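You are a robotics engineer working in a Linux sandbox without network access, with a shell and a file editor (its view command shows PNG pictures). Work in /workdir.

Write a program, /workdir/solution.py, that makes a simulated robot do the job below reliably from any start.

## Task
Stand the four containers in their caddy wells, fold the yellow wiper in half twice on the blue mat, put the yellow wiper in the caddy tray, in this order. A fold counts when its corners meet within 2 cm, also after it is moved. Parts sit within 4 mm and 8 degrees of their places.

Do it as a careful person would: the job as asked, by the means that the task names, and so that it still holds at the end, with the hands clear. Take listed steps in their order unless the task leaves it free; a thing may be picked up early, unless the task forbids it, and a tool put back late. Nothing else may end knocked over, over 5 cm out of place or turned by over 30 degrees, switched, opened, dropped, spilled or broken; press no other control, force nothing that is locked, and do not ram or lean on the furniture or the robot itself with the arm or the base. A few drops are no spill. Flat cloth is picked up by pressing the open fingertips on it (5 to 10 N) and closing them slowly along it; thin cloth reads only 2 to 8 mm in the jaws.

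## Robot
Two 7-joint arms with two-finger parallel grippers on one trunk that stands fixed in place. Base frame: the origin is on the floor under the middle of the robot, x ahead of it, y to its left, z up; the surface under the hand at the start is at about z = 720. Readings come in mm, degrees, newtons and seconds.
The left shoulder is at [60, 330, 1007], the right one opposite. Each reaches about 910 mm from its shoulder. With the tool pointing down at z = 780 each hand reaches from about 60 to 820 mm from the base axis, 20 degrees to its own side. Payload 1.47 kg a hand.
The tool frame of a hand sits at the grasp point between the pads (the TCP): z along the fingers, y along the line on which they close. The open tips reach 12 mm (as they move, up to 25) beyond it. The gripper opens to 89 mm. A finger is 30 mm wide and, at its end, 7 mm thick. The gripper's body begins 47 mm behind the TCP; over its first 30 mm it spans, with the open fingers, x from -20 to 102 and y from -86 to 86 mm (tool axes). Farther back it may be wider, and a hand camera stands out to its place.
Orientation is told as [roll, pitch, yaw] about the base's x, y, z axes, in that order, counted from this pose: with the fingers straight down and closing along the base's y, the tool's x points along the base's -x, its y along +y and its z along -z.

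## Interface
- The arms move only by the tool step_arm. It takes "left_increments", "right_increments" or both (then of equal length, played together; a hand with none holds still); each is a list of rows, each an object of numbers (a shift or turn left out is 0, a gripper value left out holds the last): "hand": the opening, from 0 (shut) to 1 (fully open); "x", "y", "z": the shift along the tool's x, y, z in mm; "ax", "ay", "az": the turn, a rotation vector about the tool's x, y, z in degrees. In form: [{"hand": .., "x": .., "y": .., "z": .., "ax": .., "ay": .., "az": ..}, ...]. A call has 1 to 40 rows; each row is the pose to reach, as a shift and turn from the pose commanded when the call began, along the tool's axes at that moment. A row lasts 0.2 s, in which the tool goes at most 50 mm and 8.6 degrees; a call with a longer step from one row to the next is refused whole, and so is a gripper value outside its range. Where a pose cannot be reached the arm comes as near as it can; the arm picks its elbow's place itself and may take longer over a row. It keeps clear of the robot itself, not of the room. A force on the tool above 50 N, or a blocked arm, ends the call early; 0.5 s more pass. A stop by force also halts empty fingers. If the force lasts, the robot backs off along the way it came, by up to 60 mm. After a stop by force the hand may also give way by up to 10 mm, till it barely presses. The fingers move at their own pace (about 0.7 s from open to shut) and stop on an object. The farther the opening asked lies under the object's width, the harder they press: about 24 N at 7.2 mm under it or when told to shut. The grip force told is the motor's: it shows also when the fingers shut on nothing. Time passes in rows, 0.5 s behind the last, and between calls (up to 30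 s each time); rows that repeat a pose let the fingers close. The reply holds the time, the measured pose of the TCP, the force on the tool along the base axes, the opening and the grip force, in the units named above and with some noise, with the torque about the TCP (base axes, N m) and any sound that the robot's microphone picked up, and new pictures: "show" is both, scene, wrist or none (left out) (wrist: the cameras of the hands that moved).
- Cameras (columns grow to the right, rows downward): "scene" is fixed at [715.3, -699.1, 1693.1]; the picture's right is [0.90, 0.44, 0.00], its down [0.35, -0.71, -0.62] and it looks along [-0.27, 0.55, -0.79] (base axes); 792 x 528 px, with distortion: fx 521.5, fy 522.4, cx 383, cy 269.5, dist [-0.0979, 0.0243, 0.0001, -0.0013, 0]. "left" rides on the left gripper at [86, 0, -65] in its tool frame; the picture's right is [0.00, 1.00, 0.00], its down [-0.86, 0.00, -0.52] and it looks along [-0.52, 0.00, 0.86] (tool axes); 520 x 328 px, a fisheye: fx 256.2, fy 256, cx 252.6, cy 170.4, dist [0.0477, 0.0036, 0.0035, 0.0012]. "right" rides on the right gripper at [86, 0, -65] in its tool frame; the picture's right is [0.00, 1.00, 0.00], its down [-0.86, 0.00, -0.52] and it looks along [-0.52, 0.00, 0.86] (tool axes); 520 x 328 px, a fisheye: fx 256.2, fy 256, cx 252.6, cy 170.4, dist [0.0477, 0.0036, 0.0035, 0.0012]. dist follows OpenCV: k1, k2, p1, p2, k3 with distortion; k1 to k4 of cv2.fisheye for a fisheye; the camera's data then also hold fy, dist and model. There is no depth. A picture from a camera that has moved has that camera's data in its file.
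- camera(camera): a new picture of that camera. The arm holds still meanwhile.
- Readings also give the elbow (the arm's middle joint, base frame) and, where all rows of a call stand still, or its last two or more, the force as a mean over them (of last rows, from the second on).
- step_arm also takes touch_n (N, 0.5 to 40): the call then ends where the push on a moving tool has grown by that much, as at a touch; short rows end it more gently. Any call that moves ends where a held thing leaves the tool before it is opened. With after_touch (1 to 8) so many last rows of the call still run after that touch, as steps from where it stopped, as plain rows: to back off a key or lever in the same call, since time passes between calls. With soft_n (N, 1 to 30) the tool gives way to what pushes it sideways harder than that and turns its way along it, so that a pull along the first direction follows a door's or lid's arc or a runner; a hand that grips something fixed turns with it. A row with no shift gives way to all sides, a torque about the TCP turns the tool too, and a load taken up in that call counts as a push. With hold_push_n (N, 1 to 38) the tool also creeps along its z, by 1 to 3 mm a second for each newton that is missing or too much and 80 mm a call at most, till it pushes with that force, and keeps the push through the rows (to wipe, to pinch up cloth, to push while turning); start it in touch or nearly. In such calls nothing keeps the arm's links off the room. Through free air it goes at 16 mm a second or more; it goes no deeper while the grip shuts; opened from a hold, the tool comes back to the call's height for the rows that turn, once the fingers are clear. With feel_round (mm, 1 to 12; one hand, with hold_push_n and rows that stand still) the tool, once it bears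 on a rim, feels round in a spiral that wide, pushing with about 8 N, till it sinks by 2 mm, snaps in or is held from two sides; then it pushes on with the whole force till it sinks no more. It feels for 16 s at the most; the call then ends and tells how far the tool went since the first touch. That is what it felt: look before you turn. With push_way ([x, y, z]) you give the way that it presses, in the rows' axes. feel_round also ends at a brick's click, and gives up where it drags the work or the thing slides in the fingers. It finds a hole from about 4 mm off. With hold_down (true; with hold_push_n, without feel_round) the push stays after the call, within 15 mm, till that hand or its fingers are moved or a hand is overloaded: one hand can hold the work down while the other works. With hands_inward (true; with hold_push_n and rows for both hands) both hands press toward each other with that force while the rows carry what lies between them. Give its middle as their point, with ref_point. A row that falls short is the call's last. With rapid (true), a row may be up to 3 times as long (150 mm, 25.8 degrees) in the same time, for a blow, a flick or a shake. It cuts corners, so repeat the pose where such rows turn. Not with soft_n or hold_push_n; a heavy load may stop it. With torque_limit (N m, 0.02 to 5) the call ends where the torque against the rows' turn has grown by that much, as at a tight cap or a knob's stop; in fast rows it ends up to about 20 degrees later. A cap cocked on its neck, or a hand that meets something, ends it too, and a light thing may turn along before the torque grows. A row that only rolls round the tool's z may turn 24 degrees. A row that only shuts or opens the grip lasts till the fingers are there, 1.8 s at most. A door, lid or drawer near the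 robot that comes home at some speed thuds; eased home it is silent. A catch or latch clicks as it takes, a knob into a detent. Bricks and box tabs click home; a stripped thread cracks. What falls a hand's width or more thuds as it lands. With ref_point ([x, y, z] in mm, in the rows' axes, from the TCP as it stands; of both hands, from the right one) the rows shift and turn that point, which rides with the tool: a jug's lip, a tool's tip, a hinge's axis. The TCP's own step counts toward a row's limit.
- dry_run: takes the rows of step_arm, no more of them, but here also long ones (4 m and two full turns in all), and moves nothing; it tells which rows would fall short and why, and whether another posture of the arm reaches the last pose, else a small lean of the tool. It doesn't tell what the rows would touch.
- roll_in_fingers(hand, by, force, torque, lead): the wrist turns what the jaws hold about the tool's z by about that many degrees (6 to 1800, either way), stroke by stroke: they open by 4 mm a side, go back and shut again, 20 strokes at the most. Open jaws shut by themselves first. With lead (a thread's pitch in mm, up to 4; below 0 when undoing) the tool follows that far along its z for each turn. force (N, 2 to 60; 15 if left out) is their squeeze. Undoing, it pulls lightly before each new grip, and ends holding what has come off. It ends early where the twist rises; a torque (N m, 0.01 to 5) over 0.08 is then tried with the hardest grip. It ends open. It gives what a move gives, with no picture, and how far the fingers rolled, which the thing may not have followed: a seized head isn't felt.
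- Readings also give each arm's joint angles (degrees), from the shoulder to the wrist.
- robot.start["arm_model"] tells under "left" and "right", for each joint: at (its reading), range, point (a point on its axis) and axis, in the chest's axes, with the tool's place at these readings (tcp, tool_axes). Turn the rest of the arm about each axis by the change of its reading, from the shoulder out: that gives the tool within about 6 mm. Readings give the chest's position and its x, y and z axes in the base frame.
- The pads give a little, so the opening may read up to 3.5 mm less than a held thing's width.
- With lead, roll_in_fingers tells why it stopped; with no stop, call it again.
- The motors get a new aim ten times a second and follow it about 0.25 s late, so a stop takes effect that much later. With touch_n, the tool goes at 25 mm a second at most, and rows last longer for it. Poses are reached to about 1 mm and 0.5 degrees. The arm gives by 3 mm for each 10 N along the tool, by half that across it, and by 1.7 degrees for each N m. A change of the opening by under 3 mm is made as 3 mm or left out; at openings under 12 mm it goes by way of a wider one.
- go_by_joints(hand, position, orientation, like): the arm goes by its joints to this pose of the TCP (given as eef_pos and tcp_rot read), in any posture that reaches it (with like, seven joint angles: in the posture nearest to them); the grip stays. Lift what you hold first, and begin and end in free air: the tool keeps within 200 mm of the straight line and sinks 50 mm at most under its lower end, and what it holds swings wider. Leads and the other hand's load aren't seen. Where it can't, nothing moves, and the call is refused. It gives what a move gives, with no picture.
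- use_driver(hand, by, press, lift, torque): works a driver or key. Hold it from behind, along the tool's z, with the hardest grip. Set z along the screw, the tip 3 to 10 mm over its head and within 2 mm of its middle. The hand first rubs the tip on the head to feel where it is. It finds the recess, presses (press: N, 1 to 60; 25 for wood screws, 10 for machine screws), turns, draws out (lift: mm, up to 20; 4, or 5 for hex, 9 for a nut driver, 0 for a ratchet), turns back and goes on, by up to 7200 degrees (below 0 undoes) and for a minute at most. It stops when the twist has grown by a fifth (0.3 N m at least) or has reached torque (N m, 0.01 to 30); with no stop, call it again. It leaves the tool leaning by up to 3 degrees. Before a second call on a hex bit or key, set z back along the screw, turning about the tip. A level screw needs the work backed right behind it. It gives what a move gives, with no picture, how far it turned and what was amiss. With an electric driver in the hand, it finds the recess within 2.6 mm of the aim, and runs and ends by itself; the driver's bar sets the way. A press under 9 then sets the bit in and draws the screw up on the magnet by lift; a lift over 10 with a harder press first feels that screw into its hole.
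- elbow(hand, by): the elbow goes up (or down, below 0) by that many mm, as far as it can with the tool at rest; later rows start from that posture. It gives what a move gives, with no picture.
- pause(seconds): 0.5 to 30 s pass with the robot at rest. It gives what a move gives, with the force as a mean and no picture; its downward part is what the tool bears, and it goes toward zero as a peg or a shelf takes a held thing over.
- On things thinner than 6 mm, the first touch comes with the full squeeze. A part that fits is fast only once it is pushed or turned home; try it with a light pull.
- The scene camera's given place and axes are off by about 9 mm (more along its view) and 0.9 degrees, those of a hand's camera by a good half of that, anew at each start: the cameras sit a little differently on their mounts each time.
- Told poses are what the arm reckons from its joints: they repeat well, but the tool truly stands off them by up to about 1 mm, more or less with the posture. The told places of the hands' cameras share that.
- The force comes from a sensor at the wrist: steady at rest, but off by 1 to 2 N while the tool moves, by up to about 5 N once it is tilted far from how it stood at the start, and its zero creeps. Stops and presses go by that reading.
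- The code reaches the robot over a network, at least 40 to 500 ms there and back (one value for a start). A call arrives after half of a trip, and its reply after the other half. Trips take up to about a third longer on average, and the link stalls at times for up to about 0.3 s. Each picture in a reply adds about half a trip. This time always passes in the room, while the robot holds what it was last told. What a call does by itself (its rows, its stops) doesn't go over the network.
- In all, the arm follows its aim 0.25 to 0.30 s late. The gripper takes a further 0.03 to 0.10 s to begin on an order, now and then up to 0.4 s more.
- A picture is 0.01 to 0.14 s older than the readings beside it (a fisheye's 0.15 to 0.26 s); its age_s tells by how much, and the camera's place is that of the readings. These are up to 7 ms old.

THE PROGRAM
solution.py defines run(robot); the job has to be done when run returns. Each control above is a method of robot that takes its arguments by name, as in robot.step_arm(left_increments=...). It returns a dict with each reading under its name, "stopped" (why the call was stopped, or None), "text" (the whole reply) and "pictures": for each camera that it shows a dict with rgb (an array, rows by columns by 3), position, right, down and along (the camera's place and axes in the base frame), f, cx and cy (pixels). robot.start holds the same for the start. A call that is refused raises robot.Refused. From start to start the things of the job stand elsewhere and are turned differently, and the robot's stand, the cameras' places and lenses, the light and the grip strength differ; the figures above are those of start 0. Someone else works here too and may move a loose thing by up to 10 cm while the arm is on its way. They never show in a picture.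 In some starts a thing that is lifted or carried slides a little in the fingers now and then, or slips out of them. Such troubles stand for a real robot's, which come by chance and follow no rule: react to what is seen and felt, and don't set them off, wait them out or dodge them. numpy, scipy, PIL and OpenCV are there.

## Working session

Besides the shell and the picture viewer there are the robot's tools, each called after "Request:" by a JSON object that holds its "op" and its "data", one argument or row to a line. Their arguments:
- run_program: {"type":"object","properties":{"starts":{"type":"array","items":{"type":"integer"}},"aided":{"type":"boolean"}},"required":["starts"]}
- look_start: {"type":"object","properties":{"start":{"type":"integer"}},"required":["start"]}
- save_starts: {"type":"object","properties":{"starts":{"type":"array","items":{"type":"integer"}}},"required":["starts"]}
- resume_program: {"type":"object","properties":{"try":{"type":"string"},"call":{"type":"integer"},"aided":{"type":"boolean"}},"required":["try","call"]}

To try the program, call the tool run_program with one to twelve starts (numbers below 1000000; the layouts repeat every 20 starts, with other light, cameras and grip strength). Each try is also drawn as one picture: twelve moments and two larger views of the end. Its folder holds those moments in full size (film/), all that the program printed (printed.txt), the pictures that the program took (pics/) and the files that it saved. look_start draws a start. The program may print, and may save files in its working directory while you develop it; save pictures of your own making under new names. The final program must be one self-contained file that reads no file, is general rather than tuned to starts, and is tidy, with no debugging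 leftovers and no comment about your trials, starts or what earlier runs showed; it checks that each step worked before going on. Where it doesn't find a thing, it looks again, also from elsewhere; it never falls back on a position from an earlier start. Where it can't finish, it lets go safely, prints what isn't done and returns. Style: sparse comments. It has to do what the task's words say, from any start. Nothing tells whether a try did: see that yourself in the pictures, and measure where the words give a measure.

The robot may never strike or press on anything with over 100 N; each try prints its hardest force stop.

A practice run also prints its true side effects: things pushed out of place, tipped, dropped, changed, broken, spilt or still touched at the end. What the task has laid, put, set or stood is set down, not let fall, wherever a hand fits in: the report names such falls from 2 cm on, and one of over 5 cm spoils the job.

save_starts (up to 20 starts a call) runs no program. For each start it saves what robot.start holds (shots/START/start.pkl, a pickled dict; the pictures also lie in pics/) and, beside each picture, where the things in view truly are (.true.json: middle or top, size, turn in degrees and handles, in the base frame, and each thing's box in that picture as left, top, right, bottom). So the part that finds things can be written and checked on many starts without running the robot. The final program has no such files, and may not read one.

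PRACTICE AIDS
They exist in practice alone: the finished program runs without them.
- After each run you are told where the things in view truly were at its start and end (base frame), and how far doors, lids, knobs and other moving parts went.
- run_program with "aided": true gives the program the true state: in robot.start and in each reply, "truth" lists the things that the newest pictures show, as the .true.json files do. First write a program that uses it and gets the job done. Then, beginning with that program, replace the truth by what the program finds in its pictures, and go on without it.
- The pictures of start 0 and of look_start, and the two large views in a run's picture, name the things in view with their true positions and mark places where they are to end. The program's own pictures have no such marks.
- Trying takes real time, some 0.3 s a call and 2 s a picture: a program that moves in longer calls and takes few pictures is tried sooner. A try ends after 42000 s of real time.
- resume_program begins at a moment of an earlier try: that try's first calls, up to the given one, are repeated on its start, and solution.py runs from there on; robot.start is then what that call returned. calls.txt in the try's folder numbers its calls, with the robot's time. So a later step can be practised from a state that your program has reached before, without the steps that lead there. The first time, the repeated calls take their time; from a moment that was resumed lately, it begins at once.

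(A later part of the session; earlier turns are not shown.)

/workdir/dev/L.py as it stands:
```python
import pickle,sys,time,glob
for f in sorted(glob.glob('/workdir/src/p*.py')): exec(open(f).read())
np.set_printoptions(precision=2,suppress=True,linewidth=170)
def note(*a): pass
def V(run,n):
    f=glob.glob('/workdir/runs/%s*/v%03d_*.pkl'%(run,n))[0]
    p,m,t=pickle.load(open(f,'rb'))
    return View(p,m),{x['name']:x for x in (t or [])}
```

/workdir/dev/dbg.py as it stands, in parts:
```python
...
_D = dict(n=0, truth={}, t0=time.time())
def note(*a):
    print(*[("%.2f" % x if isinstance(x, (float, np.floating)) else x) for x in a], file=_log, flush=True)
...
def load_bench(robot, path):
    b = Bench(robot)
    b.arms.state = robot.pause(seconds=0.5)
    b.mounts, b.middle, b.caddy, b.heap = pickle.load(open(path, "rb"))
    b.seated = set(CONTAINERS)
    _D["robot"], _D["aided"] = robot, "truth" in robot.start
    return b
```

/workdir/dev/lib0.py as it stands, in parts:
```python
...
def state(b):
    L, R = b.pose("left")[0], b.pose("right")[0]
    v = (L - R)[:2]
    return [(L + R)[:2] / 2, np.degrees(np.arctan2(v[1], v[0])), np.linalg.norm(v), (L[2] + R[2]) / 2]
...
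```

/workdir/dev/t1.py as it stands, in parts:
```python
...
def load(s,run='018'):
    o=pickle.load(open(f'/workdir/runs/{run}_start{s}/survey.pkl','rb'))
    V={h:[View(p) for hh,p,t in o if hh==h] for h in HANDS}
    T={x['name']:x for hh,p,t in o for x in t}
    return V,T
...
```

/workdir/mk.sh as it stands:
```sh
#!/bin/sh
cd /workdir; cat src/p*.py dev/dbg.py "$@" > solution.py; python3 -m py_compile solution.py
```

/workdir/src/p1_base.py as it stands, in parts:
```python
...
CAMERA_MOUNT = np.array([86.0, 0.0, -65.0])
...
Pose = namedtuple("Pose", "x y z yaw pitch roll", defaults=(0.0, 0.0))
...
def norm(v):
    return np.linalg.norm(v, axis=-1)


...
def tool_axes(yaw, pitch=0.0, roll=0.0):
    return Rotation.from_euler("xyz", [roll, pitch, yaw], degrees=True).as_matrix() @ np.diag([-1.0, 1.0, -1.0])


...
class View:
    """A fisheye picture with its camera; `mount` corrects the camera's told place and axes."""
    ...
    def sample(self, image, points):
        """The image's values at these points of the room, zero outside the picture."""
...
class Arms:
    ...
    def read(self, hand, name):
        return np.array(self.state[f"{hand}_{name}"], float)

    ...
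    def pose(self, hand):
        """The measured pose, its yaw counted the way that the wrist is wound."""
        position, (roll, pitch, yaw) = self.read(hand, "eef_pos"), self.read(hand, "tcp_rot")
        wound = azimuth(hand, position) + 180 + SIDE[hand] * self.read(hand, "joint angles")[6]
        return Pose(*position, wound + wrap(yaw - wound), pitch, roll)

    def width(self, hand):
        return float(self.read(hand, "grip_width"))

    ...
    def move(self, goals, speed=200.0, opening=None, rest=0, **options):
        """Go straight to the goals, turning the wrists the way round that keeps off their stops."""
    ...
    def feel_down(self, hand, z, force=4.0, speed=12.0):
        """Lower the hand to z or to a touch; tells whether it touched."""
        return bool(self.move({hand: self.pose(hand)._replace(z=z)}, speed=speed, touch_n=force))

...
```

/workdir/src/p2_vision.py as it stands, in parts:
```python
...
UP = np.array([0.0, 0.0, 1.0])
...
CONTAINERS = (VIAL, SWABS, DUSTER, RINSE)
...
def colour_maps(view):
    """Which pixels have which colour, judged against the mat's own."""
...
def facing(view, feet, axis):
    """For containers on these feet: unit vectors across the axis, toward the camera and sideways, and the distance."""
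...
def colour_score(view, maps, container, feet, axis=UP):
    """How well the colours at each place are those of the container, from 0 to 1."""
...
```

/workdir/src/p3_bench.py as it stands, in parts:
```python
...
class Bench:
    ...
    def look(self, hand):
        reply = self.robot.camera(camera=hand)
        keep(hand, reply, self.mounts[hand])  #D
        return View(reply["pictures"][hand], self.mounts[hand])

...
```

```bash
cd /workdir && for s in 5 14 1 6 4; do echo "== $s"; grep -v "see \|near \|route\|grip \|seated\|caddy \[" runs/022_start$s/log.txt | cut -c1-230; done; echo == 13; tail -22 runs/022_start13/log.txt | cut -c1-230
```

```text
== 5
survey {'left': array([-0.3,  2.8,  1.3, -0.6,  0.1,  0.4]), 'right': array([ 1.9,  2. ,  2.2, -0.3,  0.1, -0.2])} 479.82 [ 420.6 -338.6   -0. ]
STAND lens fluid vial 22.60
  set True -0.30 [0.  0.1 0.4]
  down True [ 0.5 -0.2 -0.2  0.   0.1  0. ] [-0.3  0.2  0.1]
STAND swab canister 83.60
  set True -0.90 [ 0.1 -0.1 -0.5]
  down True [ 0.9 -0.2 -1.   0.2  0.   0.1] [ 0.3  0.2 -0.1]
STAND duster can 143.00
  set True 0.10 [-0.3  0.1  0.1]
  down True [ 0.3  0.4  0.2 -0.1 -0.2  0.3] [-0.1  0.5 -0.6]
STAND rinse bottle 207.30
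  down True [ 0.2 -0.3  0.1 -0.4 -0.1 -0.2] [ 0.1  0.6 -2.4]
  T v27 r0 [[459, 0, 721], [528, -42, 733], [341, -135, 721], [395, 35, 721]] sides [82, 209, 178, 73] diag [179, 154] 0.30 wall 291
  edge None
  single 0.69 [ 352.7 -135.4  750.   212.6    0.     0. ]
  pinch 44.00 {'left': (2.4, 27.6, 747.3)}
  T v28 kite [[504, -19, 721], [425, 128, 725], [490, 320, 723], [448, 167, 721]] sides [167, 203, 159, 194] diag [339, 45] 0.35 wall 418
  partners [(np.float64(0.13), array([436.,  27.]), 286), (np.float64(-0.2), array([419., 108.]), 210)]
  pinch 44.00 {'right': (2.7, 27.9, 747.2)}
  stretch 304 1.90 0.20
  T hang [[435, -210, 979], [472, -70, 890], [468, 171, 980], [464, 46, 861]] sides [170, 257, 173, 283] diag [382, 120] 0.12 wall 570
  T laid [[385, -208, 721], [477, -72, 727], [374, 172, 726], [515, 47, 721]] sides [164, 265, 188, 286] diag [380, 125] 0.47 wall 614
  T v29 r1 [[391, -212, 721], [479, -72, 727], [355, 175, 722], [519, 46, 721]] sides [165, 276, 209, 288] diag [389, 125] 0.56 wall 654
  T v30 r1 [[391, -212, 721], [479, -72, 727], [355, 175, 722], [519, 46, 721]] sides [165, 276, 209, 288] diag [389, 125] 0.56 wall 656
  edge (np.float64(0.87), 1)
  pinch 44.00 {'left': (2.4, 28.1, 746.1), 'right': (2.4, 27.2, 746.4)}
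  stretch 274 3.15 0.10
  T hang [[428, -145, 1000], [443, -141, 795], [422, 138, 782], [435, 152, 1015]] sides [206, 280, 234, 297] diag [357, 366] 0.07 wall 746
  T laid [[546, -144, 721], [389, -141, 728], [309, 134, 722], [565, 152, 721]] sides [157, 286, 257, 297] diag [365, 342] 0.76 wall 790
  T v31 r2 [[590, -143, 721], [391, -146, 724], [311, 129, 722], [600, 150, 721]] sides [199, 286, 290, 293] diag [390, 362] 0.86 wall 824
  edge (np.float64(0.74), 1)
  pinch 44.00 {'left': (2.4, 25.8, 746.2), 'right': (2.7, 12.0, 747.1)}
  stretch 274 3.10 0.25
  T hang [[518, -149, 1007], [543, -133, 808], [519, 136, 781], [526, 150, 1017]] sides [201, 271, 237, 299] diag [364, 352] 0.09 wall 931
  T laid [[545, -147, 721], [380, -140, 721], [312, 140, 721], [565, 149, 721]] sides [165, 288, 253, 297] diag [370, 343] 0.79 wall 972
  T v32 end [[583, -145, 721], [379, -141, 725], [307, 138, 721], [598, 148, 721]] sides [204, 288, 291, 293] diag [395, 363] 0.89 wall 1005
== 14
survey {'left': array([ 5.6, -1. , -0.3,  0.3, -0.4,  0.4]), 'right': array([ 3.1,  7.4,  3. , -0. ,  0.3,  0.1])} 429.26 [ 369.6 -240.1   -0. ]
STAND lens fluid vial 18.10
  set True -0.10 [ 0.  -0.1  1. ]
  down True [ 0.7  0.5 -0.3  0.4  0.   0.1] [ 0.2 -0.1  0.4]
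STAND swab canister 72.30
  down True [0.2 0.2 0.  0.2 0.  0.4] [-0.2  0.1  0.9]
STAND duster can 99.30
  set True -0.30 [-0.1  0.1  0.7]
  down True [ 0.9 -0.2 -0.7  0.   0.   0. ] [0.1 0.6 0.1]
STAND rinse bottle 152.80
  set True 0.10 [ 0.1 -0.1 -1.2]
  down True [-0.  -0.7  1.4 -0.1 -0.3 -0.2] [ 0.2  0.1 -1.9]
  T v27 r0 [[440, 83, 721], [490, 24, 740], [284, 4, 721], [403, 140, 721]] sides [80, 208, 181, 68] diag [175, 146] 0.29 wall 260
  edge None
  single 0.69 [475.3  44.9 750.    9.2   0.    0. ]
  pinch 44.00 {'left': (1.9, 9.4, 749.8)}
  T v28 kite [[480, 279, 722], [419, 425, 793], [412, 236, 724], [365, 80, 721]] sides [173, 201, 163, 230] diag [80, 357] 0.45 wall 422
  partners []
  T v29 r1 [[480, 280, 721], [418, 445, 721], [412, 237, 723], [364, 80, 721]] sides [176, 208, 164, 231] diag [80, 369] 0.50 wall 440
  edge None
  single 0.87 [405.8 416.4 750.  125.9   0.    0. ]
  pinch 44.00 {'left': (2.9, 10.5, 746.2)}
TROUBLE a move ended early (out of reach) [array([ 417.9,   64.8, 1097.6,   95. ,   -0.2,    0.2]), array([399.2, -82.9, 980.5, 180.2,   0. ,   0.2])]
  T v30 r2 [[468, 69, 729], [444, 114, 734], [470, 81, 721], [380, 32, 721]] sides [51, 44, 102, 96] diag [15, 105] 0.23 wall 561
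  T v31 r2 [[468, 69, 729], [444, 114, 734], [470, 81, 721], [380, 32, 721]] sides [51, 44, 102, 96] diag [15, 105] 0.23 wall 563
  edge None
  single 0.88 [366.7 109.8 750.  152.    0.    0. ]
  pinch 44.00 {'left': (9.6, 22.4, 749.7)}
  T v32 kite [[430, 142, 721], [457, 366, 721], [441, 287, 737], [380, 217, 721]] sides [226, 82, 94, 90] diag [146, 168] 0.37 wall 671
  T v33 kite [[430, 142, 721], [457, 366, 721], [441, 287, 736], [380, 217, 721]] sides [226, 82, 94, 90] diag [146, 168] 0.37 wall 683
  partners [(np.float64(0.9), array([429., 143.]), 267), (np.float64(0.56), array([300., 191.]), 249)]
  pinch 44.00 {'right': (2.6, 21.6, 745.3)}
  stretch 268.54 1.35 0.30
  T hang [[420, -49, 1016], [453, 225, 976], [458, 240, 912], [412, 53, 819]] sides [279, 66, 214, 222] diag [309, 236] 0.17 wall 805
  T laid [[516, -46, 721], [489, 206, 721], [433, 215, 722], [300, 64, 721]] sides [253, 57, 201, 242] diag [274, 236] 0.54 wall 853
  T v34 end [[542, -46, 721], [519, 210, 722], [432, 215, 722], [299, 67, 721]] sides [257, 87, 199, 268] diag [283, 262] 0.61 wall 883
== 1
survey {'left': array([ 1.8,  4.8, -2.5,  0.1, -0.5,  0. ]), 'right': array([ 1.1,  6.4,  3.4, -0.5, -0.4, -0. ])} 429.30 [ 370.3 -390.     0.1]
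STAND lens fluid vial 22.50
  set True -0.60 [-0.2  0.1  0.8]
  down True [ 0.7  0.2 -0.8  0.2 -0.1  0.1] [-0.4  0.   0. ]
STAND swab canister 87.40
  down True [ 0.8 -0.5 -0.6  0.1  0.  -0.2] [ 0.2 -0.2  0.3]
STAND duster can 118.90
  down True [-0.3  0.2  0.3 -0.2  0.   0.1] [-0.1  0.6  0. ]
STAND rinse bottle 155.30
  down True [ 0.3 -0.1  0.6  0.   0.   0.1] [-0.1  0.  -1. ]
  T v22 r0 [[453, -55, 721], [497, -142, 741], [294, -183, 721], [370, -31, 721]] sides [100, 208, 170, 86] diag [204, 170] 0.31 wall 243
  edge None
  single 0.70 [ 301.  -188.1  750.   196.4    0.     0. ]
  pinch 44.00 {'left': (6.7, 3.6, 746.8)}
  T v23 kite [[447, -29, 721], [379, 38, 721], [399, 323, 721], [447, 205, 721]] sides [95, 286, 127, 234] diag [355, 180] 0.43 wall 389
  partners [(np.float64(0.19), array([376.,  42.]), 271)]
  pinch 44.00 {'right': (6.7, 6.7, 747.7)}
  stretch 280 0.90 -0.25
  T hang [[410, -210, 992], [404, -150, 1017], [417, 128, 978], [432, -1, 886]] sides [65, 281, 159, 235] diag [338, 200] 0.15 wall 552
  T laid [[322, -211, 721], [285, -146, 721], [330, 118, 732], [428, -3, 721]] sides [75, 268, 156, 233] diag [329, 202] 0.38 wall 599
  T v24 r1 [[321, -213, 721], [264, -153, 724], [338, 119, 724], [430, -6, 721]] sides [83, 282, 155, 234] diag [332, 222] 0.44 wall 640
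  T v25 r1 [[321, -213, 721], [264, -153, 724], [338, 119, 724], [430, -6, 721]] sides [83, 282, 155, 234] diag [332, 222] 0.44 wall 642
  edge None
  single 0.92 [398.1   3.7 750.   43.4   0.    0. ]
  pinch 44.00 {'left': (2.9, 7.5, 745.8)}
  T v26 kite [[425, 53, 727], [408, 44, 725], [402, 183, 722], [426, 328, 753]] sides [19, 139, 150, 276] diag [132, 286] 0.28 wall 777
  T v27 kite [[425, 53, 727], [408, 44, 725], [402, 183, 722], [426, 328, 753]] sides [19, 139, 150, 276] diag [132, 286] 0.28 wall 792
  partners [(np.float64(0.28), array([335., 104.]), 222), (np.float64(0.23), array([409.,  48.]), 262)]
  pinch 44.00 {'right': (2.9, 13.4, 747.4)}
TROUBLE a move ended early (out of reach) [array([422.9, 309.6, 902.9,  76.7,   0.9,   1.3]), array([358.8, 117.6, 898.3, 257.8,   0.4,   1.6])]
  T v28 r2 [[352, 32, 721], [406, -33, 726], [356, 95, 721], [469, 171, 721]] sides [85, 138, 136, 182] diag [63, 214] 0.27 wall 953
  edge None
  single 0.82 [441.7  54.6 750.   44.1   0.    0. ]
  pinch 44.00 {'left': (8.3, 20.6, 750.9)}
  T v29 kite [[426, 210, 723], [501, 284, 721], [402, 98, 721], [421, 254, 721]] sides [105, 211, 157, 44] diag [115, 85] 0.29 wall 1100
  T v30 kite [[426, 210, 723], [502, 284, 721], [402, 98, 721], [421, 254, 721]] sides [106, 211, 157, 44] diag [115, 86] 0.29 wall 1115
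  partners [(np.float64(0.57), array([409.,  89.]), 221), (np.float64(-0.13), array([373.,  99.]), 216)]
TROUBLE a move ended early (out of reach) [array([414.7, 314.2, 781.3,  91.1,  -3.9,   1.1]), array([393.9, 115.6, 788.7, 248.9,   4.9,   0.4])]
  T v31 end [[430, 190, 721], [534, 252, 721], [407, 89, 721], [418, 232, 721]] sides [121, 207, 143, 44] diag [104, 118] 0.33 wall 1209
  T v32 end [[430, 190, 721], [534, 252, 721], [407, 89, 721], [418, 232, 721]] sides [121, 207, 143, 44] diag [104, 118] 0.33 wall 1214
== 6
survey {'left': array([ 2.6,  7.5,  3.6,  0.2, -0.4, -0.1]), 'right': array([-1.1,  1.5,  4.5, -0.3,  0.5, -0.6])} 430.01 [ 370.2 -389.7   -0. ]
STAND lens fluid vial 20.60
  down True [ 0.  -0.7 -0.2  0.  -0.2  0.2] [-0.1  0.1  0.3]
STAND swab canister 55.40
  set True 0.30 [0.1 0.4 0.6]
  down True [ 0.4 -0.  -0.4 -0.1 -0.1 -0.2] [-0.1  0.1  0.6]
STAND duster can 113.00
  down True [ 0.3  0.1 -0.7 -0.1 -0.1  0.4] [0.  0.2 0.5]
STAND rinse bottle 144.00
  down True [ 0.3  0.3  0.5 -0.  -0.1  0.2] [ 0.1  0.2 -1.7]
  T v24 r0 [[412, -49, 721], [462, -110, 733], [278, -150, 721], [330, -8, 721]] sides [80, 189, 151, 92] diag [168, 167] 0.30 wall 224
  edge None
  single 0.87 [320.2 -38.6 750.  128.7   0.    0. ]
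  pinch 44.00 {'left': (2.9, 10.5, 746.3)}
  T v25 kite [[503, 77, 721], [255, 15, 721], [503, 115, 721], [429, 327, 753]] sides [256, 267, 227, 263] diag [38, 359] 0.50 wall 362
  T v26 kite [[503, 77, 721], [255, 15, 721], [503, 115, 721], [429, 327, 753]] sides [256, 267, 227, 263] diag [38, 359] 0.50 wall 374
  partners [(np.float64(0.72), array([516.,  81.]), 248)]
  pinch 44.00 {'right': (3.6, 10.3, 746.4)}
  stretch 250.36 1.25 -0.05
  T hang [[451, -139, 1017], [448, -140, 801], [465, -97, 1015], [465, 138, 1019]] sides [216, 219, 235, 277] diag [44, 354] 0.15 wall 528
  T laid [[492, -134, 721], [282, -129, 725], [516, -100, 721], [514, 136, 721]] sides [210, 236, 236, 271] diag [42, 352] 0.41 wall 582
  T v27 r1 [[516, -130, 721], [278, -126, 725], [541, -94, 721], [537, 138, 721]] sides [238, 265, 232, 269] diag [44, 370] 0.47 wall 616
  T v28 r1 [[516, -130, 721], [278, -126, 725], [541, -94, 721], [537, 138, 721]] sides [238, 265, 232, 269] diag [44, 370] 0.47 wall 619
  edge None
  single 0.41 [509.5 120.7 750.   94.1   0.    0. ]
  pinch 44.00 {'left': (4.0, 17.4, 748.8)}
  T v29 kite [[465, 92, 734], [281, 9, 721], [505, 162, 722], [427, 328, 754]] sides [202, 271, 186, 240] diag [82, 352] 0.46 wall 721
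  partners []
  T v30 r2 [[465, 93, 734], [279, 13, 721], [505, 162, 722], [454, 333, 721]] sides [203, 271, 178, 241] diag [81, 365] 0.51 wall 744
  edge None
  single 0.46 [401.6 304.  750.  194.1   0.    0. ]
  pinch 44.00 {'left': (3.6, 10.4, 748.6)}
TROUBLE a move ended early (out of reach) [array([ 418.1,  -41. , 1100.2,  103.2,   -0.1,   -0.2]), array([ 400.1, -176.7,  980.6,  180. ,    0. ,    0.1])]
  T v31 end [[439, -64, 735], [350, -36, 721], [471, 16, 737], [459, -8, 721]] sides [94, 133, 31, 61] diag [86, 113] 0.20 wall 888
== 4
survey {'left': array([-5.5,  1. , -7.3,  0.1, -0.2, -0.2]), 'right': array([ 4.6,  3. , -0.4, -0.4, -0.4,  0.2])} 480.14 [ 420.5 -240.1    0.1]
STAND lens fluid vial 19.30
  set True -0.40 [-0.2  0.1  0.5]
  down True [ 1.1  0.5 -0.9  0.2  0.  -0.2] [-0.3  0.1  0.6]
STAND swab canister 85.30
  set True 0.10 [0.  0.3 0.4]
  down True [ 0.1  0.2 -0.8 -0.2  0.3  0.2] [-0.1  0.1  0.1]
STAND duster can 142.80
  down True [ 0.5  0.9  0.1  0.  -0.1  0.1] [-0.2  0.3  0.3]
STAND rinse bottle 172.90
  set True 0.40 [-2.5  1.9  5. ]
  down True [ 0.   0.5  1.3 -0.1  0.   0.3] [-0.3  0.2 -1.6]
  T v26 r0 [[439, 111, 721], [511, 81, 739], [327, -43, 721], [357, 141, 721]] sides [80, 223, 186, 87] diag [190, 166] 0.33 wall 286
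  edge None
  single 0.90 [350.6 109.5 750.  138.3   0.    0. ]
  pinch 44.00 {'left': (2.9, 17.5, 746.3)}
  T v27 kite [[573, 174, 721], [305, 105, 721], [519, 206, 721], [477, 426, 753]] sides [277, 237, 226, 272] diag [63, 366] 0.56 wall 394
  T v28 kite [[573, 174, 721], [305, 105, 721], [519, 206, 721], [477, 426, 753]] sides [277, 237, 226, 272] diag [63, 366] 0.56 wall 406
  partners []
  T v29 r1 [[576, 182, 721], [304, 106, 721], [519, 210, 721], [481, 428, 721]] sides [282, 239, 221, 264] diag [64, 367] 0.58 wall 427
  edge (np.float64(0.61), 1)
  pinch 44.00 {'left': (2.3, 22.0, 746.1), 'right': (2.3, 21.4, 746.2)}
  stretch 272.32 2.70 -0.15
  T hang [[440, 250, 1014], [443, -50, 1016], [455, -45, 777], [441, 239, 779]] sides [300, 239, 284, 235] diag [379, 374] 0.05 wall 561
  T laid [[565, 248, 721], [565, -52, 721], [304, -52, 721], [307, 241, 722]] sides [300, 261, 293, 258] diag [398, 390] 0.89 wall 604
  T v30 r2 [[596, 247, 721], [598, -50, 722], [302, -53, 721], [304, 241, 722]] sides [297, 296, 294, 292] diag [420, 414] 1.00 wall 635
  edge (np.float64(0.83), -1)
  pinch 44.00 {'left': (2.3, 24.1, 746.1), 'right': (2.3, 23.1, 746.2)}
  stretch 268 1.85 -0.35
  T hang [[450, -52, 777], [443, -48, 1016], [448, 252, 1015], [455, 239, 777]] sides [239, 300, 238, 291] diag [386, 374] 0.06 wall 742
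  T laid [[597, -52, 721], [336, -48, 721], [336, 250, 721], [593, 242, 721]] sides [261, 298, 257, 294] diag [399, 387] 0.91 wall 787
  T v31 end [[588, -48, 721], [291, -47, 722], [291, 250, 721], [584, 245, 723]] sides [297, 297, 293, 293] diag [421, 414] 1.00 wall 822
== 13
  edge None
  single 0.76 [ 570.5 -118.5  750.   195.9    0.     0. ]
  pinch 44.00 {'left': (8.5, 7.0, 748.8)}
  T v152 kite [[627, -5, 721], [463, 48, 721], [529, 313, 762], [528, 188, 722]] sides [172, 276, 131, 217] diag [335, 154] 0.37 wall 1448
  partners [(np.float64(0.3), array([463.,  44.]), 274), (np.float64(0.11), array([517.,  25.]), 285)]
  pinch 44.00 {'right': (2.2, 15.1, 746.3)}
  stretch 276.52 2.15 -0.20
  T hang [[522, -107, 779], [500, -154, 1018], [510, 142, 1028], [536, 158, 842]] sides [245, 296, 188, 273] diag [352, 360] 0.10 wall 1562
  T laid [[743, -103, 722], [485, -154, 721], [501, 140, 725], [674, 183, 726]] sides [263, 294, 178, 294] diag [343, 386] 0.77 wall 1612
  T v153 r1 [[744, -103, 722], [453, -152, 722], [495, 133, 721], [675, 183, 726]] sides [295, 288, 187, 294] diag [343, 402] 0.86 wall 1642
  edge (np.float64(0.89), 1)
  pinch 44.00 {'left': (5.9, 2.5, 748.1), 'right': (3.0, 10.1, 745.6)}
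  stretch 268 0.25 -0.65
  T hang [[526, -149, 1017], [523, -146, 780], [511, 147, 784], [531, 149, 1018]] sides [237, 293, 235, 298] diag [377, 379] 0.08 wall 1738
  T laid [[715, -146, 721], [463, -148, 721], [462, 146, 728], [714, 146, 721]] sides [252, 294, 252, 292] diag [386, 387] 0.86 wall 1772
  T v154 r2 [[746, -148, 721], [462, -146, 721], [465, 148, 730], [754, 146, 721]] sides [284, 294, 289, 294] diag [408, 413] 0.98 wall 1801
  edge (np.float64(0.72), -1)
  pinch 44.00 {'left': (2.2, 22.0, 747.6), 'right': (2.2, 18.9, 745.8)}
  stretch 268 1.80 -0.20
  T hang [[496, -149, 779], [484, -149, 1017], [480, 147, 1022], [496, 143, 778]] sides [238, 296, 245, 292] diag [383, 378] 0.07 wall 1865
  T laid [[741, -152, 721], [485, -151, 721], [486, 146, 721], [743, 143, 721]] sides [256, 297, 257, 295] diag [392, 391] 0.88 wall 1908
  T v155 end [[736, -156, 721], [444, -151, 722], [451, 144, 725], [740, 139, 721]] sides [292, 295, 289, 295] diag [414, 414] 0.99 wall 1933
```

View /workdir/dev/m.png

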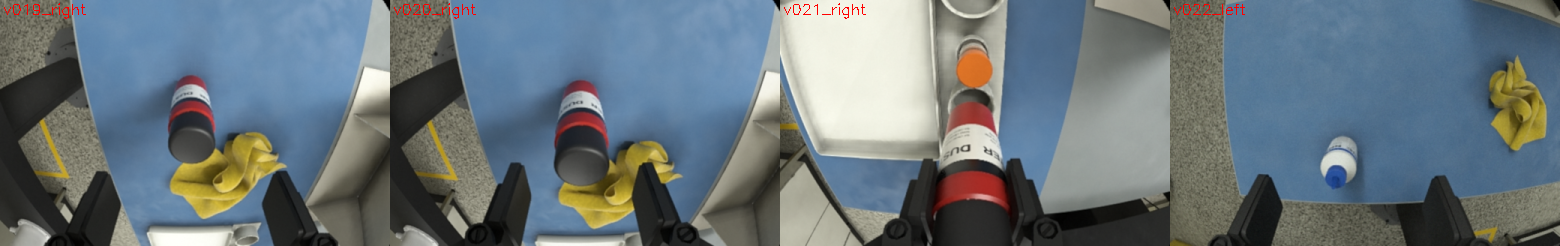

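```bash
cd /workdir && grep -n "near duster" runs/022_start*/log.txt | cut -c1-120; python3 - <<'E'
import pickle,glob,cv2,numpy as np
ims=[]
for run,n in (("022_start13",21),("022_start1",18),("022_start4",20)):
    f=glob.glob('runs/%s/v%03d_*.pkl'%(run,n))[0]
    p,m,t=pickle.load(open(f,'rb'))
    print(run,p['position'],[ (x['name'],x['centre']) for x in t if 'duster' in x['name']])
    ims.append(p['rgb'][...,::-1])
cv2.imwrite('dev/m.png',np.hstack(ims))
E
```

```text
runs/022_start1/log.txt:33:  near duster can [453.5 233. ] 0.69 ('v16', [0.5, 1.0]) yaw 270.00 gap 82.03
runs/022_start13/log.txt:40:  near duster can [572.1 108.2] 0.76 ('v20', [-0.9, 1.2]) yaw 270.00 gap 67.54
runs/022_start14/log.txt:31:  near duster can [530.  469.7] 0.86 ('v16', [1.0, -0.3]) yaw 180.00 gap 56.49
runs/022_start14/log.txt:36:  near duster can [442.6 225.3] 0.69 ('v18', [-0.4, 0.3]) yaw 270.00 gap 82.94
runs/022_start4/log.txt:36:  near duster can [425.8 246.6] 0.80 ('v18', [-0.2, 0.6]) yaw 270.00 gap 91.42
runs/022_start5/log.txt:41:  near duster can [350.3 410.9] 0.80 ('v18', [2.3, -1.1]) yaw 180.00 gap 100.00
runs/022_start5/log.txt:47:  near duster can [311.9 287.3] 0.73 ('v20', [-1.1, 2.3]) yaw 270.00 gap 39.22
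runs/022_start6/log.txt:33:  near duster can [233.1 171.5] 0.82 ('v16', [-0.9, 1.5]) yaw 270.00 gap 90.70
022_start13 [ 707.3 -288.6  936. ] [('duster can', [709.0, -377.0, 841.0])]
022_start1 [342.6 214.5 966.5] [('duster can', [510.0, -427.0, 786.0])]
022_start4 [429.9 573.9 965.3] [('duster can', [561.0, -276.0, 786.0])]
```

View /workdir/dev/m.png

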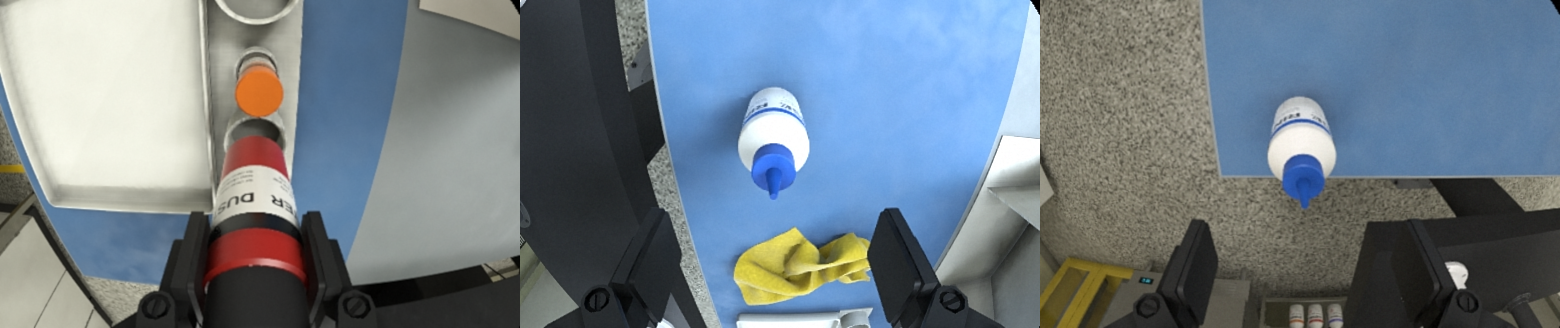

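```bash
cd /workdir && cat > dev/m3.py <<'E'
def run(robot):
    b = load_bench(robot, "/workdir/runs/022_start13/bench.pkl")
    arms = b.arms
    seat = Pose(709.0, -376.0, 816.0, 270.0)
    def rep(tag):
        note(tag, np.array(arms.pose("right")), arms.state["stopped"], arms.read("right", "force"), arms.width("right"), arms.read("right", "joint angles"))
        note("   ", [l for l in arms.state["text"].split("\n") if not l.startswith(("left", "right_", "chest"))])
    rep("start")
    b.look("right")
    arms.feel_down("right", seat.z + 36, 3, 25); rep("f36")
    b.look("right")
    arms.move({"right": seat._replace(z=arms.pose("right").z)}); rep("centre")
    arms.move({"right": seat._replace(z=seat.z - 5)}, speed=14, touch_n=4); rep("down")
    b.look("right")
    note(_D["truth"]["duster can"], _D["truth"]["swab canister"])
E
./mk.sh dev/m3.py
```

```text
(no output)
```

Request:
{"op": "resume_program", "data": {
  "try": "022_start13",
  "call": 95,
  "aided": true
}}

```text
start 13: the program ran to its end; ended at 155 s after 7 calls; force stops 0; side effects: wk can is still touched; picture: runs/023_start13/film.png
truly, at the start (base frame, mm): rinse bottle middle [541.0, 324.0, 790.0], turned 76.0 degrees; swab canister middle [665.0, 438.0, 773.0], turned 163.0 degrees; duster can middle [573.0, 107.0, 782.0], turned 47.0 degrees; lens fluid vial middle [525.0, 190.0, 764.0], turned 122.0 degrees; yellow wiper middle [642.0, -35.0, 736.0], its own corners [[656.0, 39.0, 721.0], [734.0, -16.0, 743.0], [582.0, -142.0, 721.0], [589.0, 25.0, 721.0]], 29% lying open; blue mat top [630.0, -30.0, 720.0], turned -90.0 degrees; caddy tray top [570.0, -340.0, 724.0], turned -90.0 degrees; wipe-down caddy middle [606.0, -340.0, 737.0], turned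 -90.0 degrees
truly, at the end (base frame, mm): rinse bottle middle [541.0, 324.0, 790.0], turned 76.0 degrees; swab canister middle [710.0, -437.0, 777.0], turned 168.0 degrees; duster can middle [710.0, -376.0, 787.0], turned 57.0 degrees; lens fluid vial middle [711.0, -321.0, 768.0], turned 131.0 degrees; yellow wiper middle [642.0, -35.0, 736.0], its own corners [[656.0, 39.0, 721.0], [734.0, -16.0, 743.0], [582.0, -142.0, 721.0], [589.0, 25.0, 721.0]], 29% lying open; blue mat top [630.0, -30.0, 720.0], turned -90.0 degrees; caddy tray top [570.0, -340.0, 724.0], turned -90.0 degrees; wipe-down caddy middle [606.0, -340.0, 737.0], turned -90.0 degrees; laser line leaflet middle [941.0, -50.0, 853.0], turned 90.0 degrees
```

```bash
cd /workdir && cat runs/023_start13/log.txt | cut -c1-420; cat runs/022_start13/printed.txt | head -20; sed -n 95,104p runs/023_start13/calls.txt
```

```text
start [ 708.3 -375.8  870.7  270.2    0.     0. ] None [ 0.   0.1 -1.5] 40.30 [-29.   47.3  39.   73.4 -29.6  69.3 -79.1]
    ['t: 150.2']
f36 [ 708.6 -376.5  851.8  270.2    0.     0. ] None [ 0.   0.2 -0.2] 40.00 [-28.9  48.5  38.2  74.5 -30.2  67.1 -78.8]
    ['t: 151.8', "right joints allow a turn about the tool's z of: [280.0, -100.0]"]
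centre [ 708.8 -375.7  851.8  269.7    0.    -0.1] None [-0.3  0.  -0.2] 36.30 [-28.7  48.5  38.1  74.3 -30.1  67.3 -78.3]
    ['t: 153.2', "right joints allow a turn about the tool's z of: [280.0, -100.0]"]
down [ 709.  -375.9  851.5  269.7    0.     0. ] stopped in row 3 (right hand): the force on the tool changed by as much as was asked; the commanded pose now lies on the row's line, as far along as the tool got [ 0.   0.  -0.6] 36.30 [-28.7  48.5  38.   74.3 -30.1  67.1 -78.3]
    ['t: 154.4', "right joints allow a turn about the tool's z of: [280.0, -100.0]", "stopped in row 3 (right hand): the force on the tool changed by as much as was asked; the commanded pose now lies on the row's line, as far along as the tool got"]
{'name': 'duster can', 'centre': [710.0, -376.0, 787.0], 'size': [41.0, 41.0, 125.0], 'yaw': 57.0, 'tilt': 0, 'foot_top_z': [724.0, 849.0]} {'name': 'swab canister', 'centre': [710.0, -437.0, 777.0], 'size': [33.0, 33.0, 106.0], 'yaw': 168.0, 'tilt': 0, 'foot_top_z': [724.0, 830.0]}
95 149.1 s camera
96 150.2 s pause
97 150.3 s camera
98 151.8 s step_arm
99 151.8 s camera
100 153.2 s step_arm
101 154.4 s step_arm
102 154.5 s camera
```

```bash
cd /workdir && cat dev/cm.py; python3 dev/cm.py 260 022
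```

```text
import sys,glob,cv2,numpy as np
# cm.py size pattern [pattern..] : one row of cloth top views per run folder
S=int(sys.argv[1]); rows=[]
for pat in sys.argv[2:]:
    pat,_,sl=pat.partition('@')
    for d in sorted(glob.glob('/workdir/runs/'+pat+('' if 'start' in pat else '_*'))):
        f=sorted(glob.glob(d+'/c*.png'))
        if sl: f=eval('f['+sl+']')
        ims=[cv2.resize(cv2.imread(x),(S,S),interpolation=cv2.INTER_AREA) for x in f]
        n=1560//S
        for i in range(0,len(ims),n):
            r=np.hstack((ims[i:i+n]+[ims[0]*0]*n)[:n]); cv2.putText(r,d.split('start')[-1],(3,S-5),0,.5,(255,0,255),2); rows.append(r)
im=np.vstack(rows); w=np.flatnonzero(im.any((0,2))).max()+1
cv2.imwrite('/workdir/dev/m.png',im[:,:w])
```

View /workdir/dev/m.png

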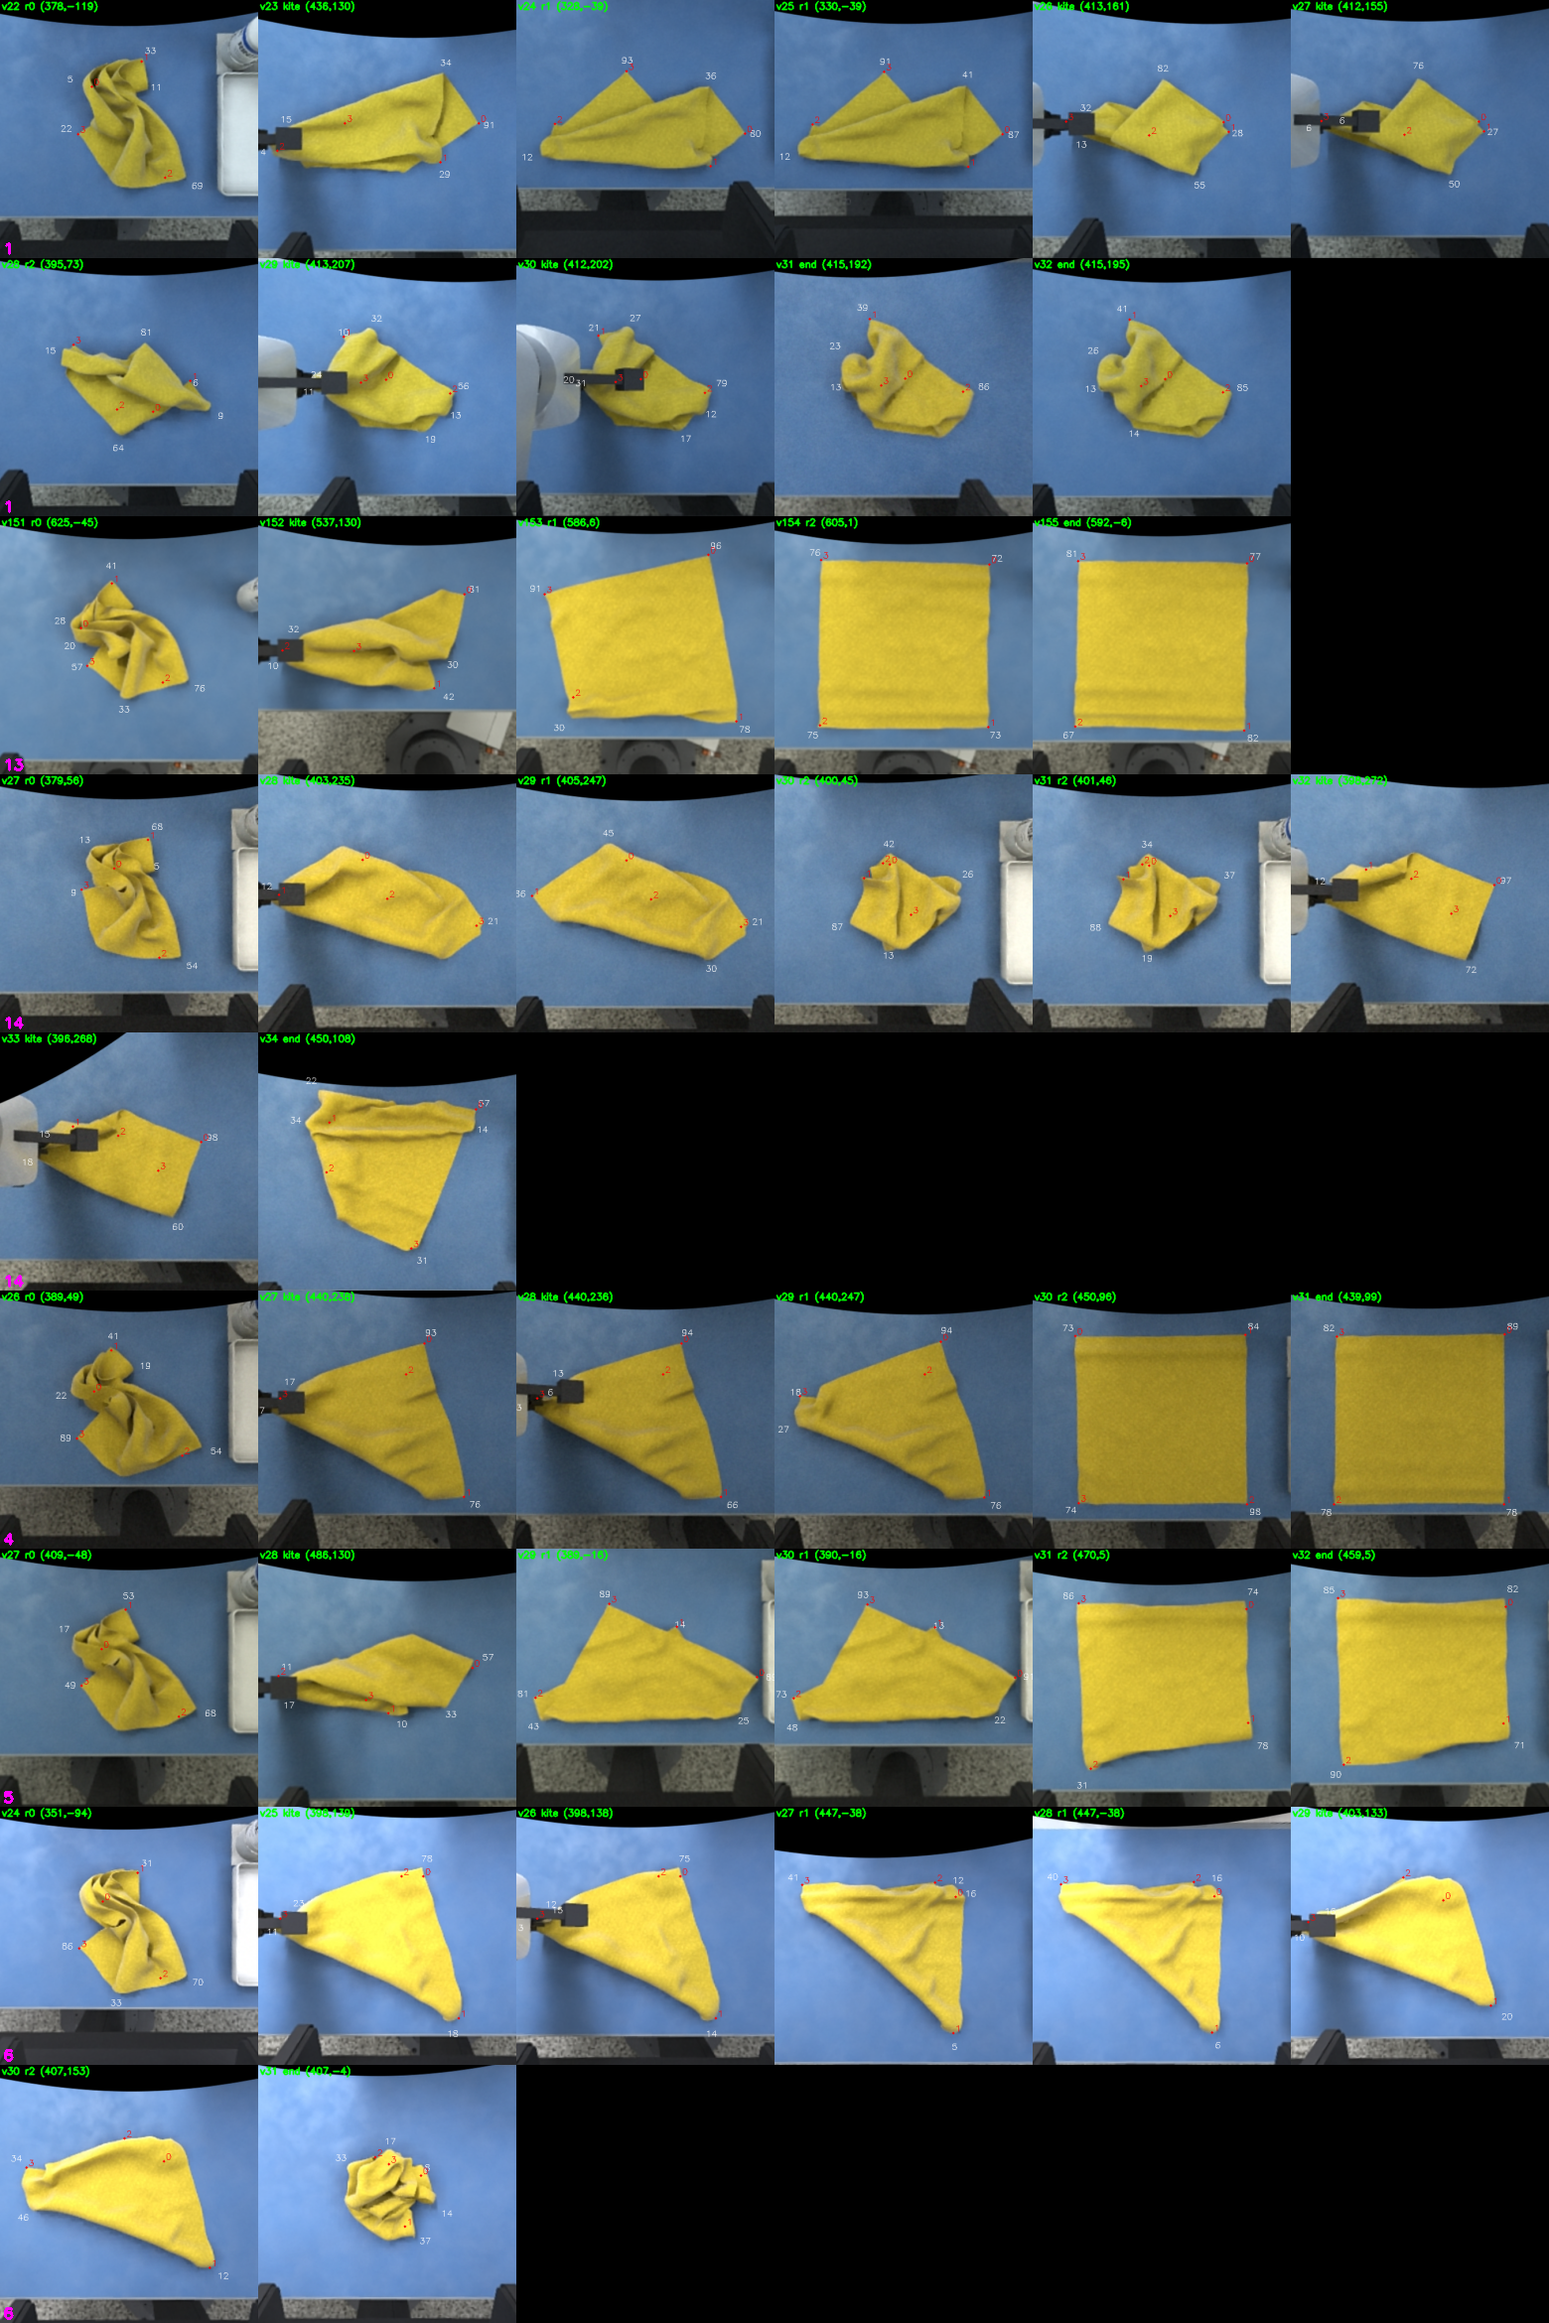

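```bash
cd /workdir && cat > dev/t_sag.py <<'E'
exec(open('/workdir/dev/L.py').read())
import re
def sag_of(view, container, tcp):
    sags = np.arange(-8.0, container.height - container.grasp + 16)
    feet = tcp - (container.grasp + sags)[:, None] * UP
    maps = colour_maps(view)
    cs = colour_score(view, maps, container._replace(lid=(container.lid[0], container.lid[1], container.lid[2])), feet)
    toward, sideways, _ = facing(view, feet, UP)
    image = cv2.GaussianBlur(np.log(view.rgb + 15), (0, 0), 0.8)
    around = np.radians(np.arange(-50, 51, 10))[:, None]
    ring = feet[:, None] + container.bands[0][1] * (np.cos(around) * toward + np.sin(around) * sideways)
    edge = norm(view.sample(image, ring + 2 * UP) - view.sample(image, ring - 2 * UP)).mean(1)
    return sags, cs, edge
rows=[]
for f in sorted(glob.glob('/workdir/runs/02[23]_start*/v*_right.pkl')):
    p,m,t=pickle.load(open(f,'rb'))
    v=View(p,m); T={x['name']:x for x in t or []}
    told=np.array([p[k] for k in("right","down","along")]).T
    for c in CONTAINERS:
        x=T.get(c.name)
        if not x: continue
        tcp=np.array(p['position'])-tool_axes(270)@CAMERA_MOUNT
        if abs(p['along'][2]+0.86)>0.01: continue
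        if norm(tcp[:2]-x['centre'][:2])<4 and 0<tcp[2]-x['foot_top_z'][0]<c.height+5:
            sags,cs,edge=sag_of(v,c,tcp)
            print(f[14:],c.name,'true',round(tcp[2]-x['foot_top_z'][0]-c.grasp,1),'colour',sags[cs.argmax()],cs.max().round(2),'edge',sags[edge.argmax()],edge.max().round(2))
            if len(rows)<4 and c.name not in [r[0] for r in rows]: rows.append((c.name,p['rgb'][...,::-1]))
cv2.imwrite('/workdir/dev/m.png',np.hstack([cv2.resize(r[1],(390,246)) for r in rows]))
E
python3 dev/t_sag.py
```

```text
022_start1/v011_right.pkl lens fluid vial true -0.4 colour 2.0 0.72 edge 22.0 0.69
022_start1/v014_right.pkl swab canister true -0.6 colour 15.0 0.9 edge 22.0 1.1
022_start1/v017_right.pkl duster can true 0.5 colour -2.0 0.8 edge 23.0 0.72
022_start1/v020_right.pkl rinse bottle true 0.1 colour 3.0 0.9 edge -3.0 0.63
022_start13/v013_right.pkl lens fluid vial true 0.3 colour 2.0 0.71 edge -7.0 0.39
022_start13/v018_right.pkl swab canister true -0.2 colour 15.0 0.88 edge 23.0 0.99
022_start13/v021_right.pkl duster can true 1.0 colour -5.0 0.79 edge 28.0 0.47
022_start13/v066_right.pkl rinse bottle true 0.8 colour 0.0 0.82 edge -4.0 0.38
022_start14/v011_right.pkl lens fluid vial true 0.0 colour 1.0 0.65 edge 22.0 0.99
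022_start14/v014_right.pkl swab canister true 0.8 colour 17.0 0.89 edge 24.0 0.86
022_start14/v019_right.pkl duster can true -0.9 colour -3.0 0.79 edge 21.0 0.81
022_start14/v024_right.pkl rinse bottle true 1.8 colour 2.0 0.88 edge -5.0 0.69
022_start14/v025_right.pkl rinse bottle true 1.3 colour -1.0 0.88 edge -7.0 0.64
022_start4/v011_right.pkl lens fluid vial true -0.3 colour 2.0 0.68 edge -6.0 0.34
022_start4/v016_right.pkl swab canister true -0.3 colour 15.0 0.89 edge 27.0 1.08
022_start4/v019_right.pkl duster can true 0.3 colour 4.0 0.85 edge 28.0 0.74
022_start4/v024_right.pkl rinse bottle true 2.0 colour 0.0 0.83 edge -6.0 0.68
022_start5/v011_right.pkl lens fluid vial true 0.4 colour 5.0 0.78 edge -4.0 0.28
022_start5/v016_right.pkl swab canister true -0.7 colour 14.0 0.88 edge -6.0 0.64
022_start5/v021_right.pkl duster can true 0.7 colour 1.0 0.81 edge 25.0 0.71
022_start5/v024_right.pkl rinse bottle true 0.3 colour 1.0 0.88 edge -7.0 0.6
022_start5/v025_right.pkl rinse bottle true 0.0 colour -2.0 0.85 edge -7.0 0.68
022_start6/v009_right.pkl lens fluid vial true 0.6 colour 5.0 0.79 edge -3.0 0.3
022_start6/v014_right.pkl swab canister true 0.0 colour 15.0 0.89 edge 24.0 0.87
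022_start6/v017_right.pkl duster can true 0.4 colour -7.0 0.79 edge 26.0 0.6
022_start6/v020_right.pkl rinse bottle true 0.9 colour 0.0 0.83 edge -8.0 0.61
022_start6/v021_right.pkl rinse bottle true 1.7 colour 1.0 0.88 edge -5.0 0.6
023_start13/v001_right.pkl duster can true 0.9 colour -4.0 0.79 edge 29.0 0.41
023_start13/v002_right.pkl duster can true 36.0 colour 23.0 0.53 edge -7.0 0.66
023_start13/v003_right.pkl duster can true 35.8 colour 30.0 0.6 edge -6.0 0.93
```

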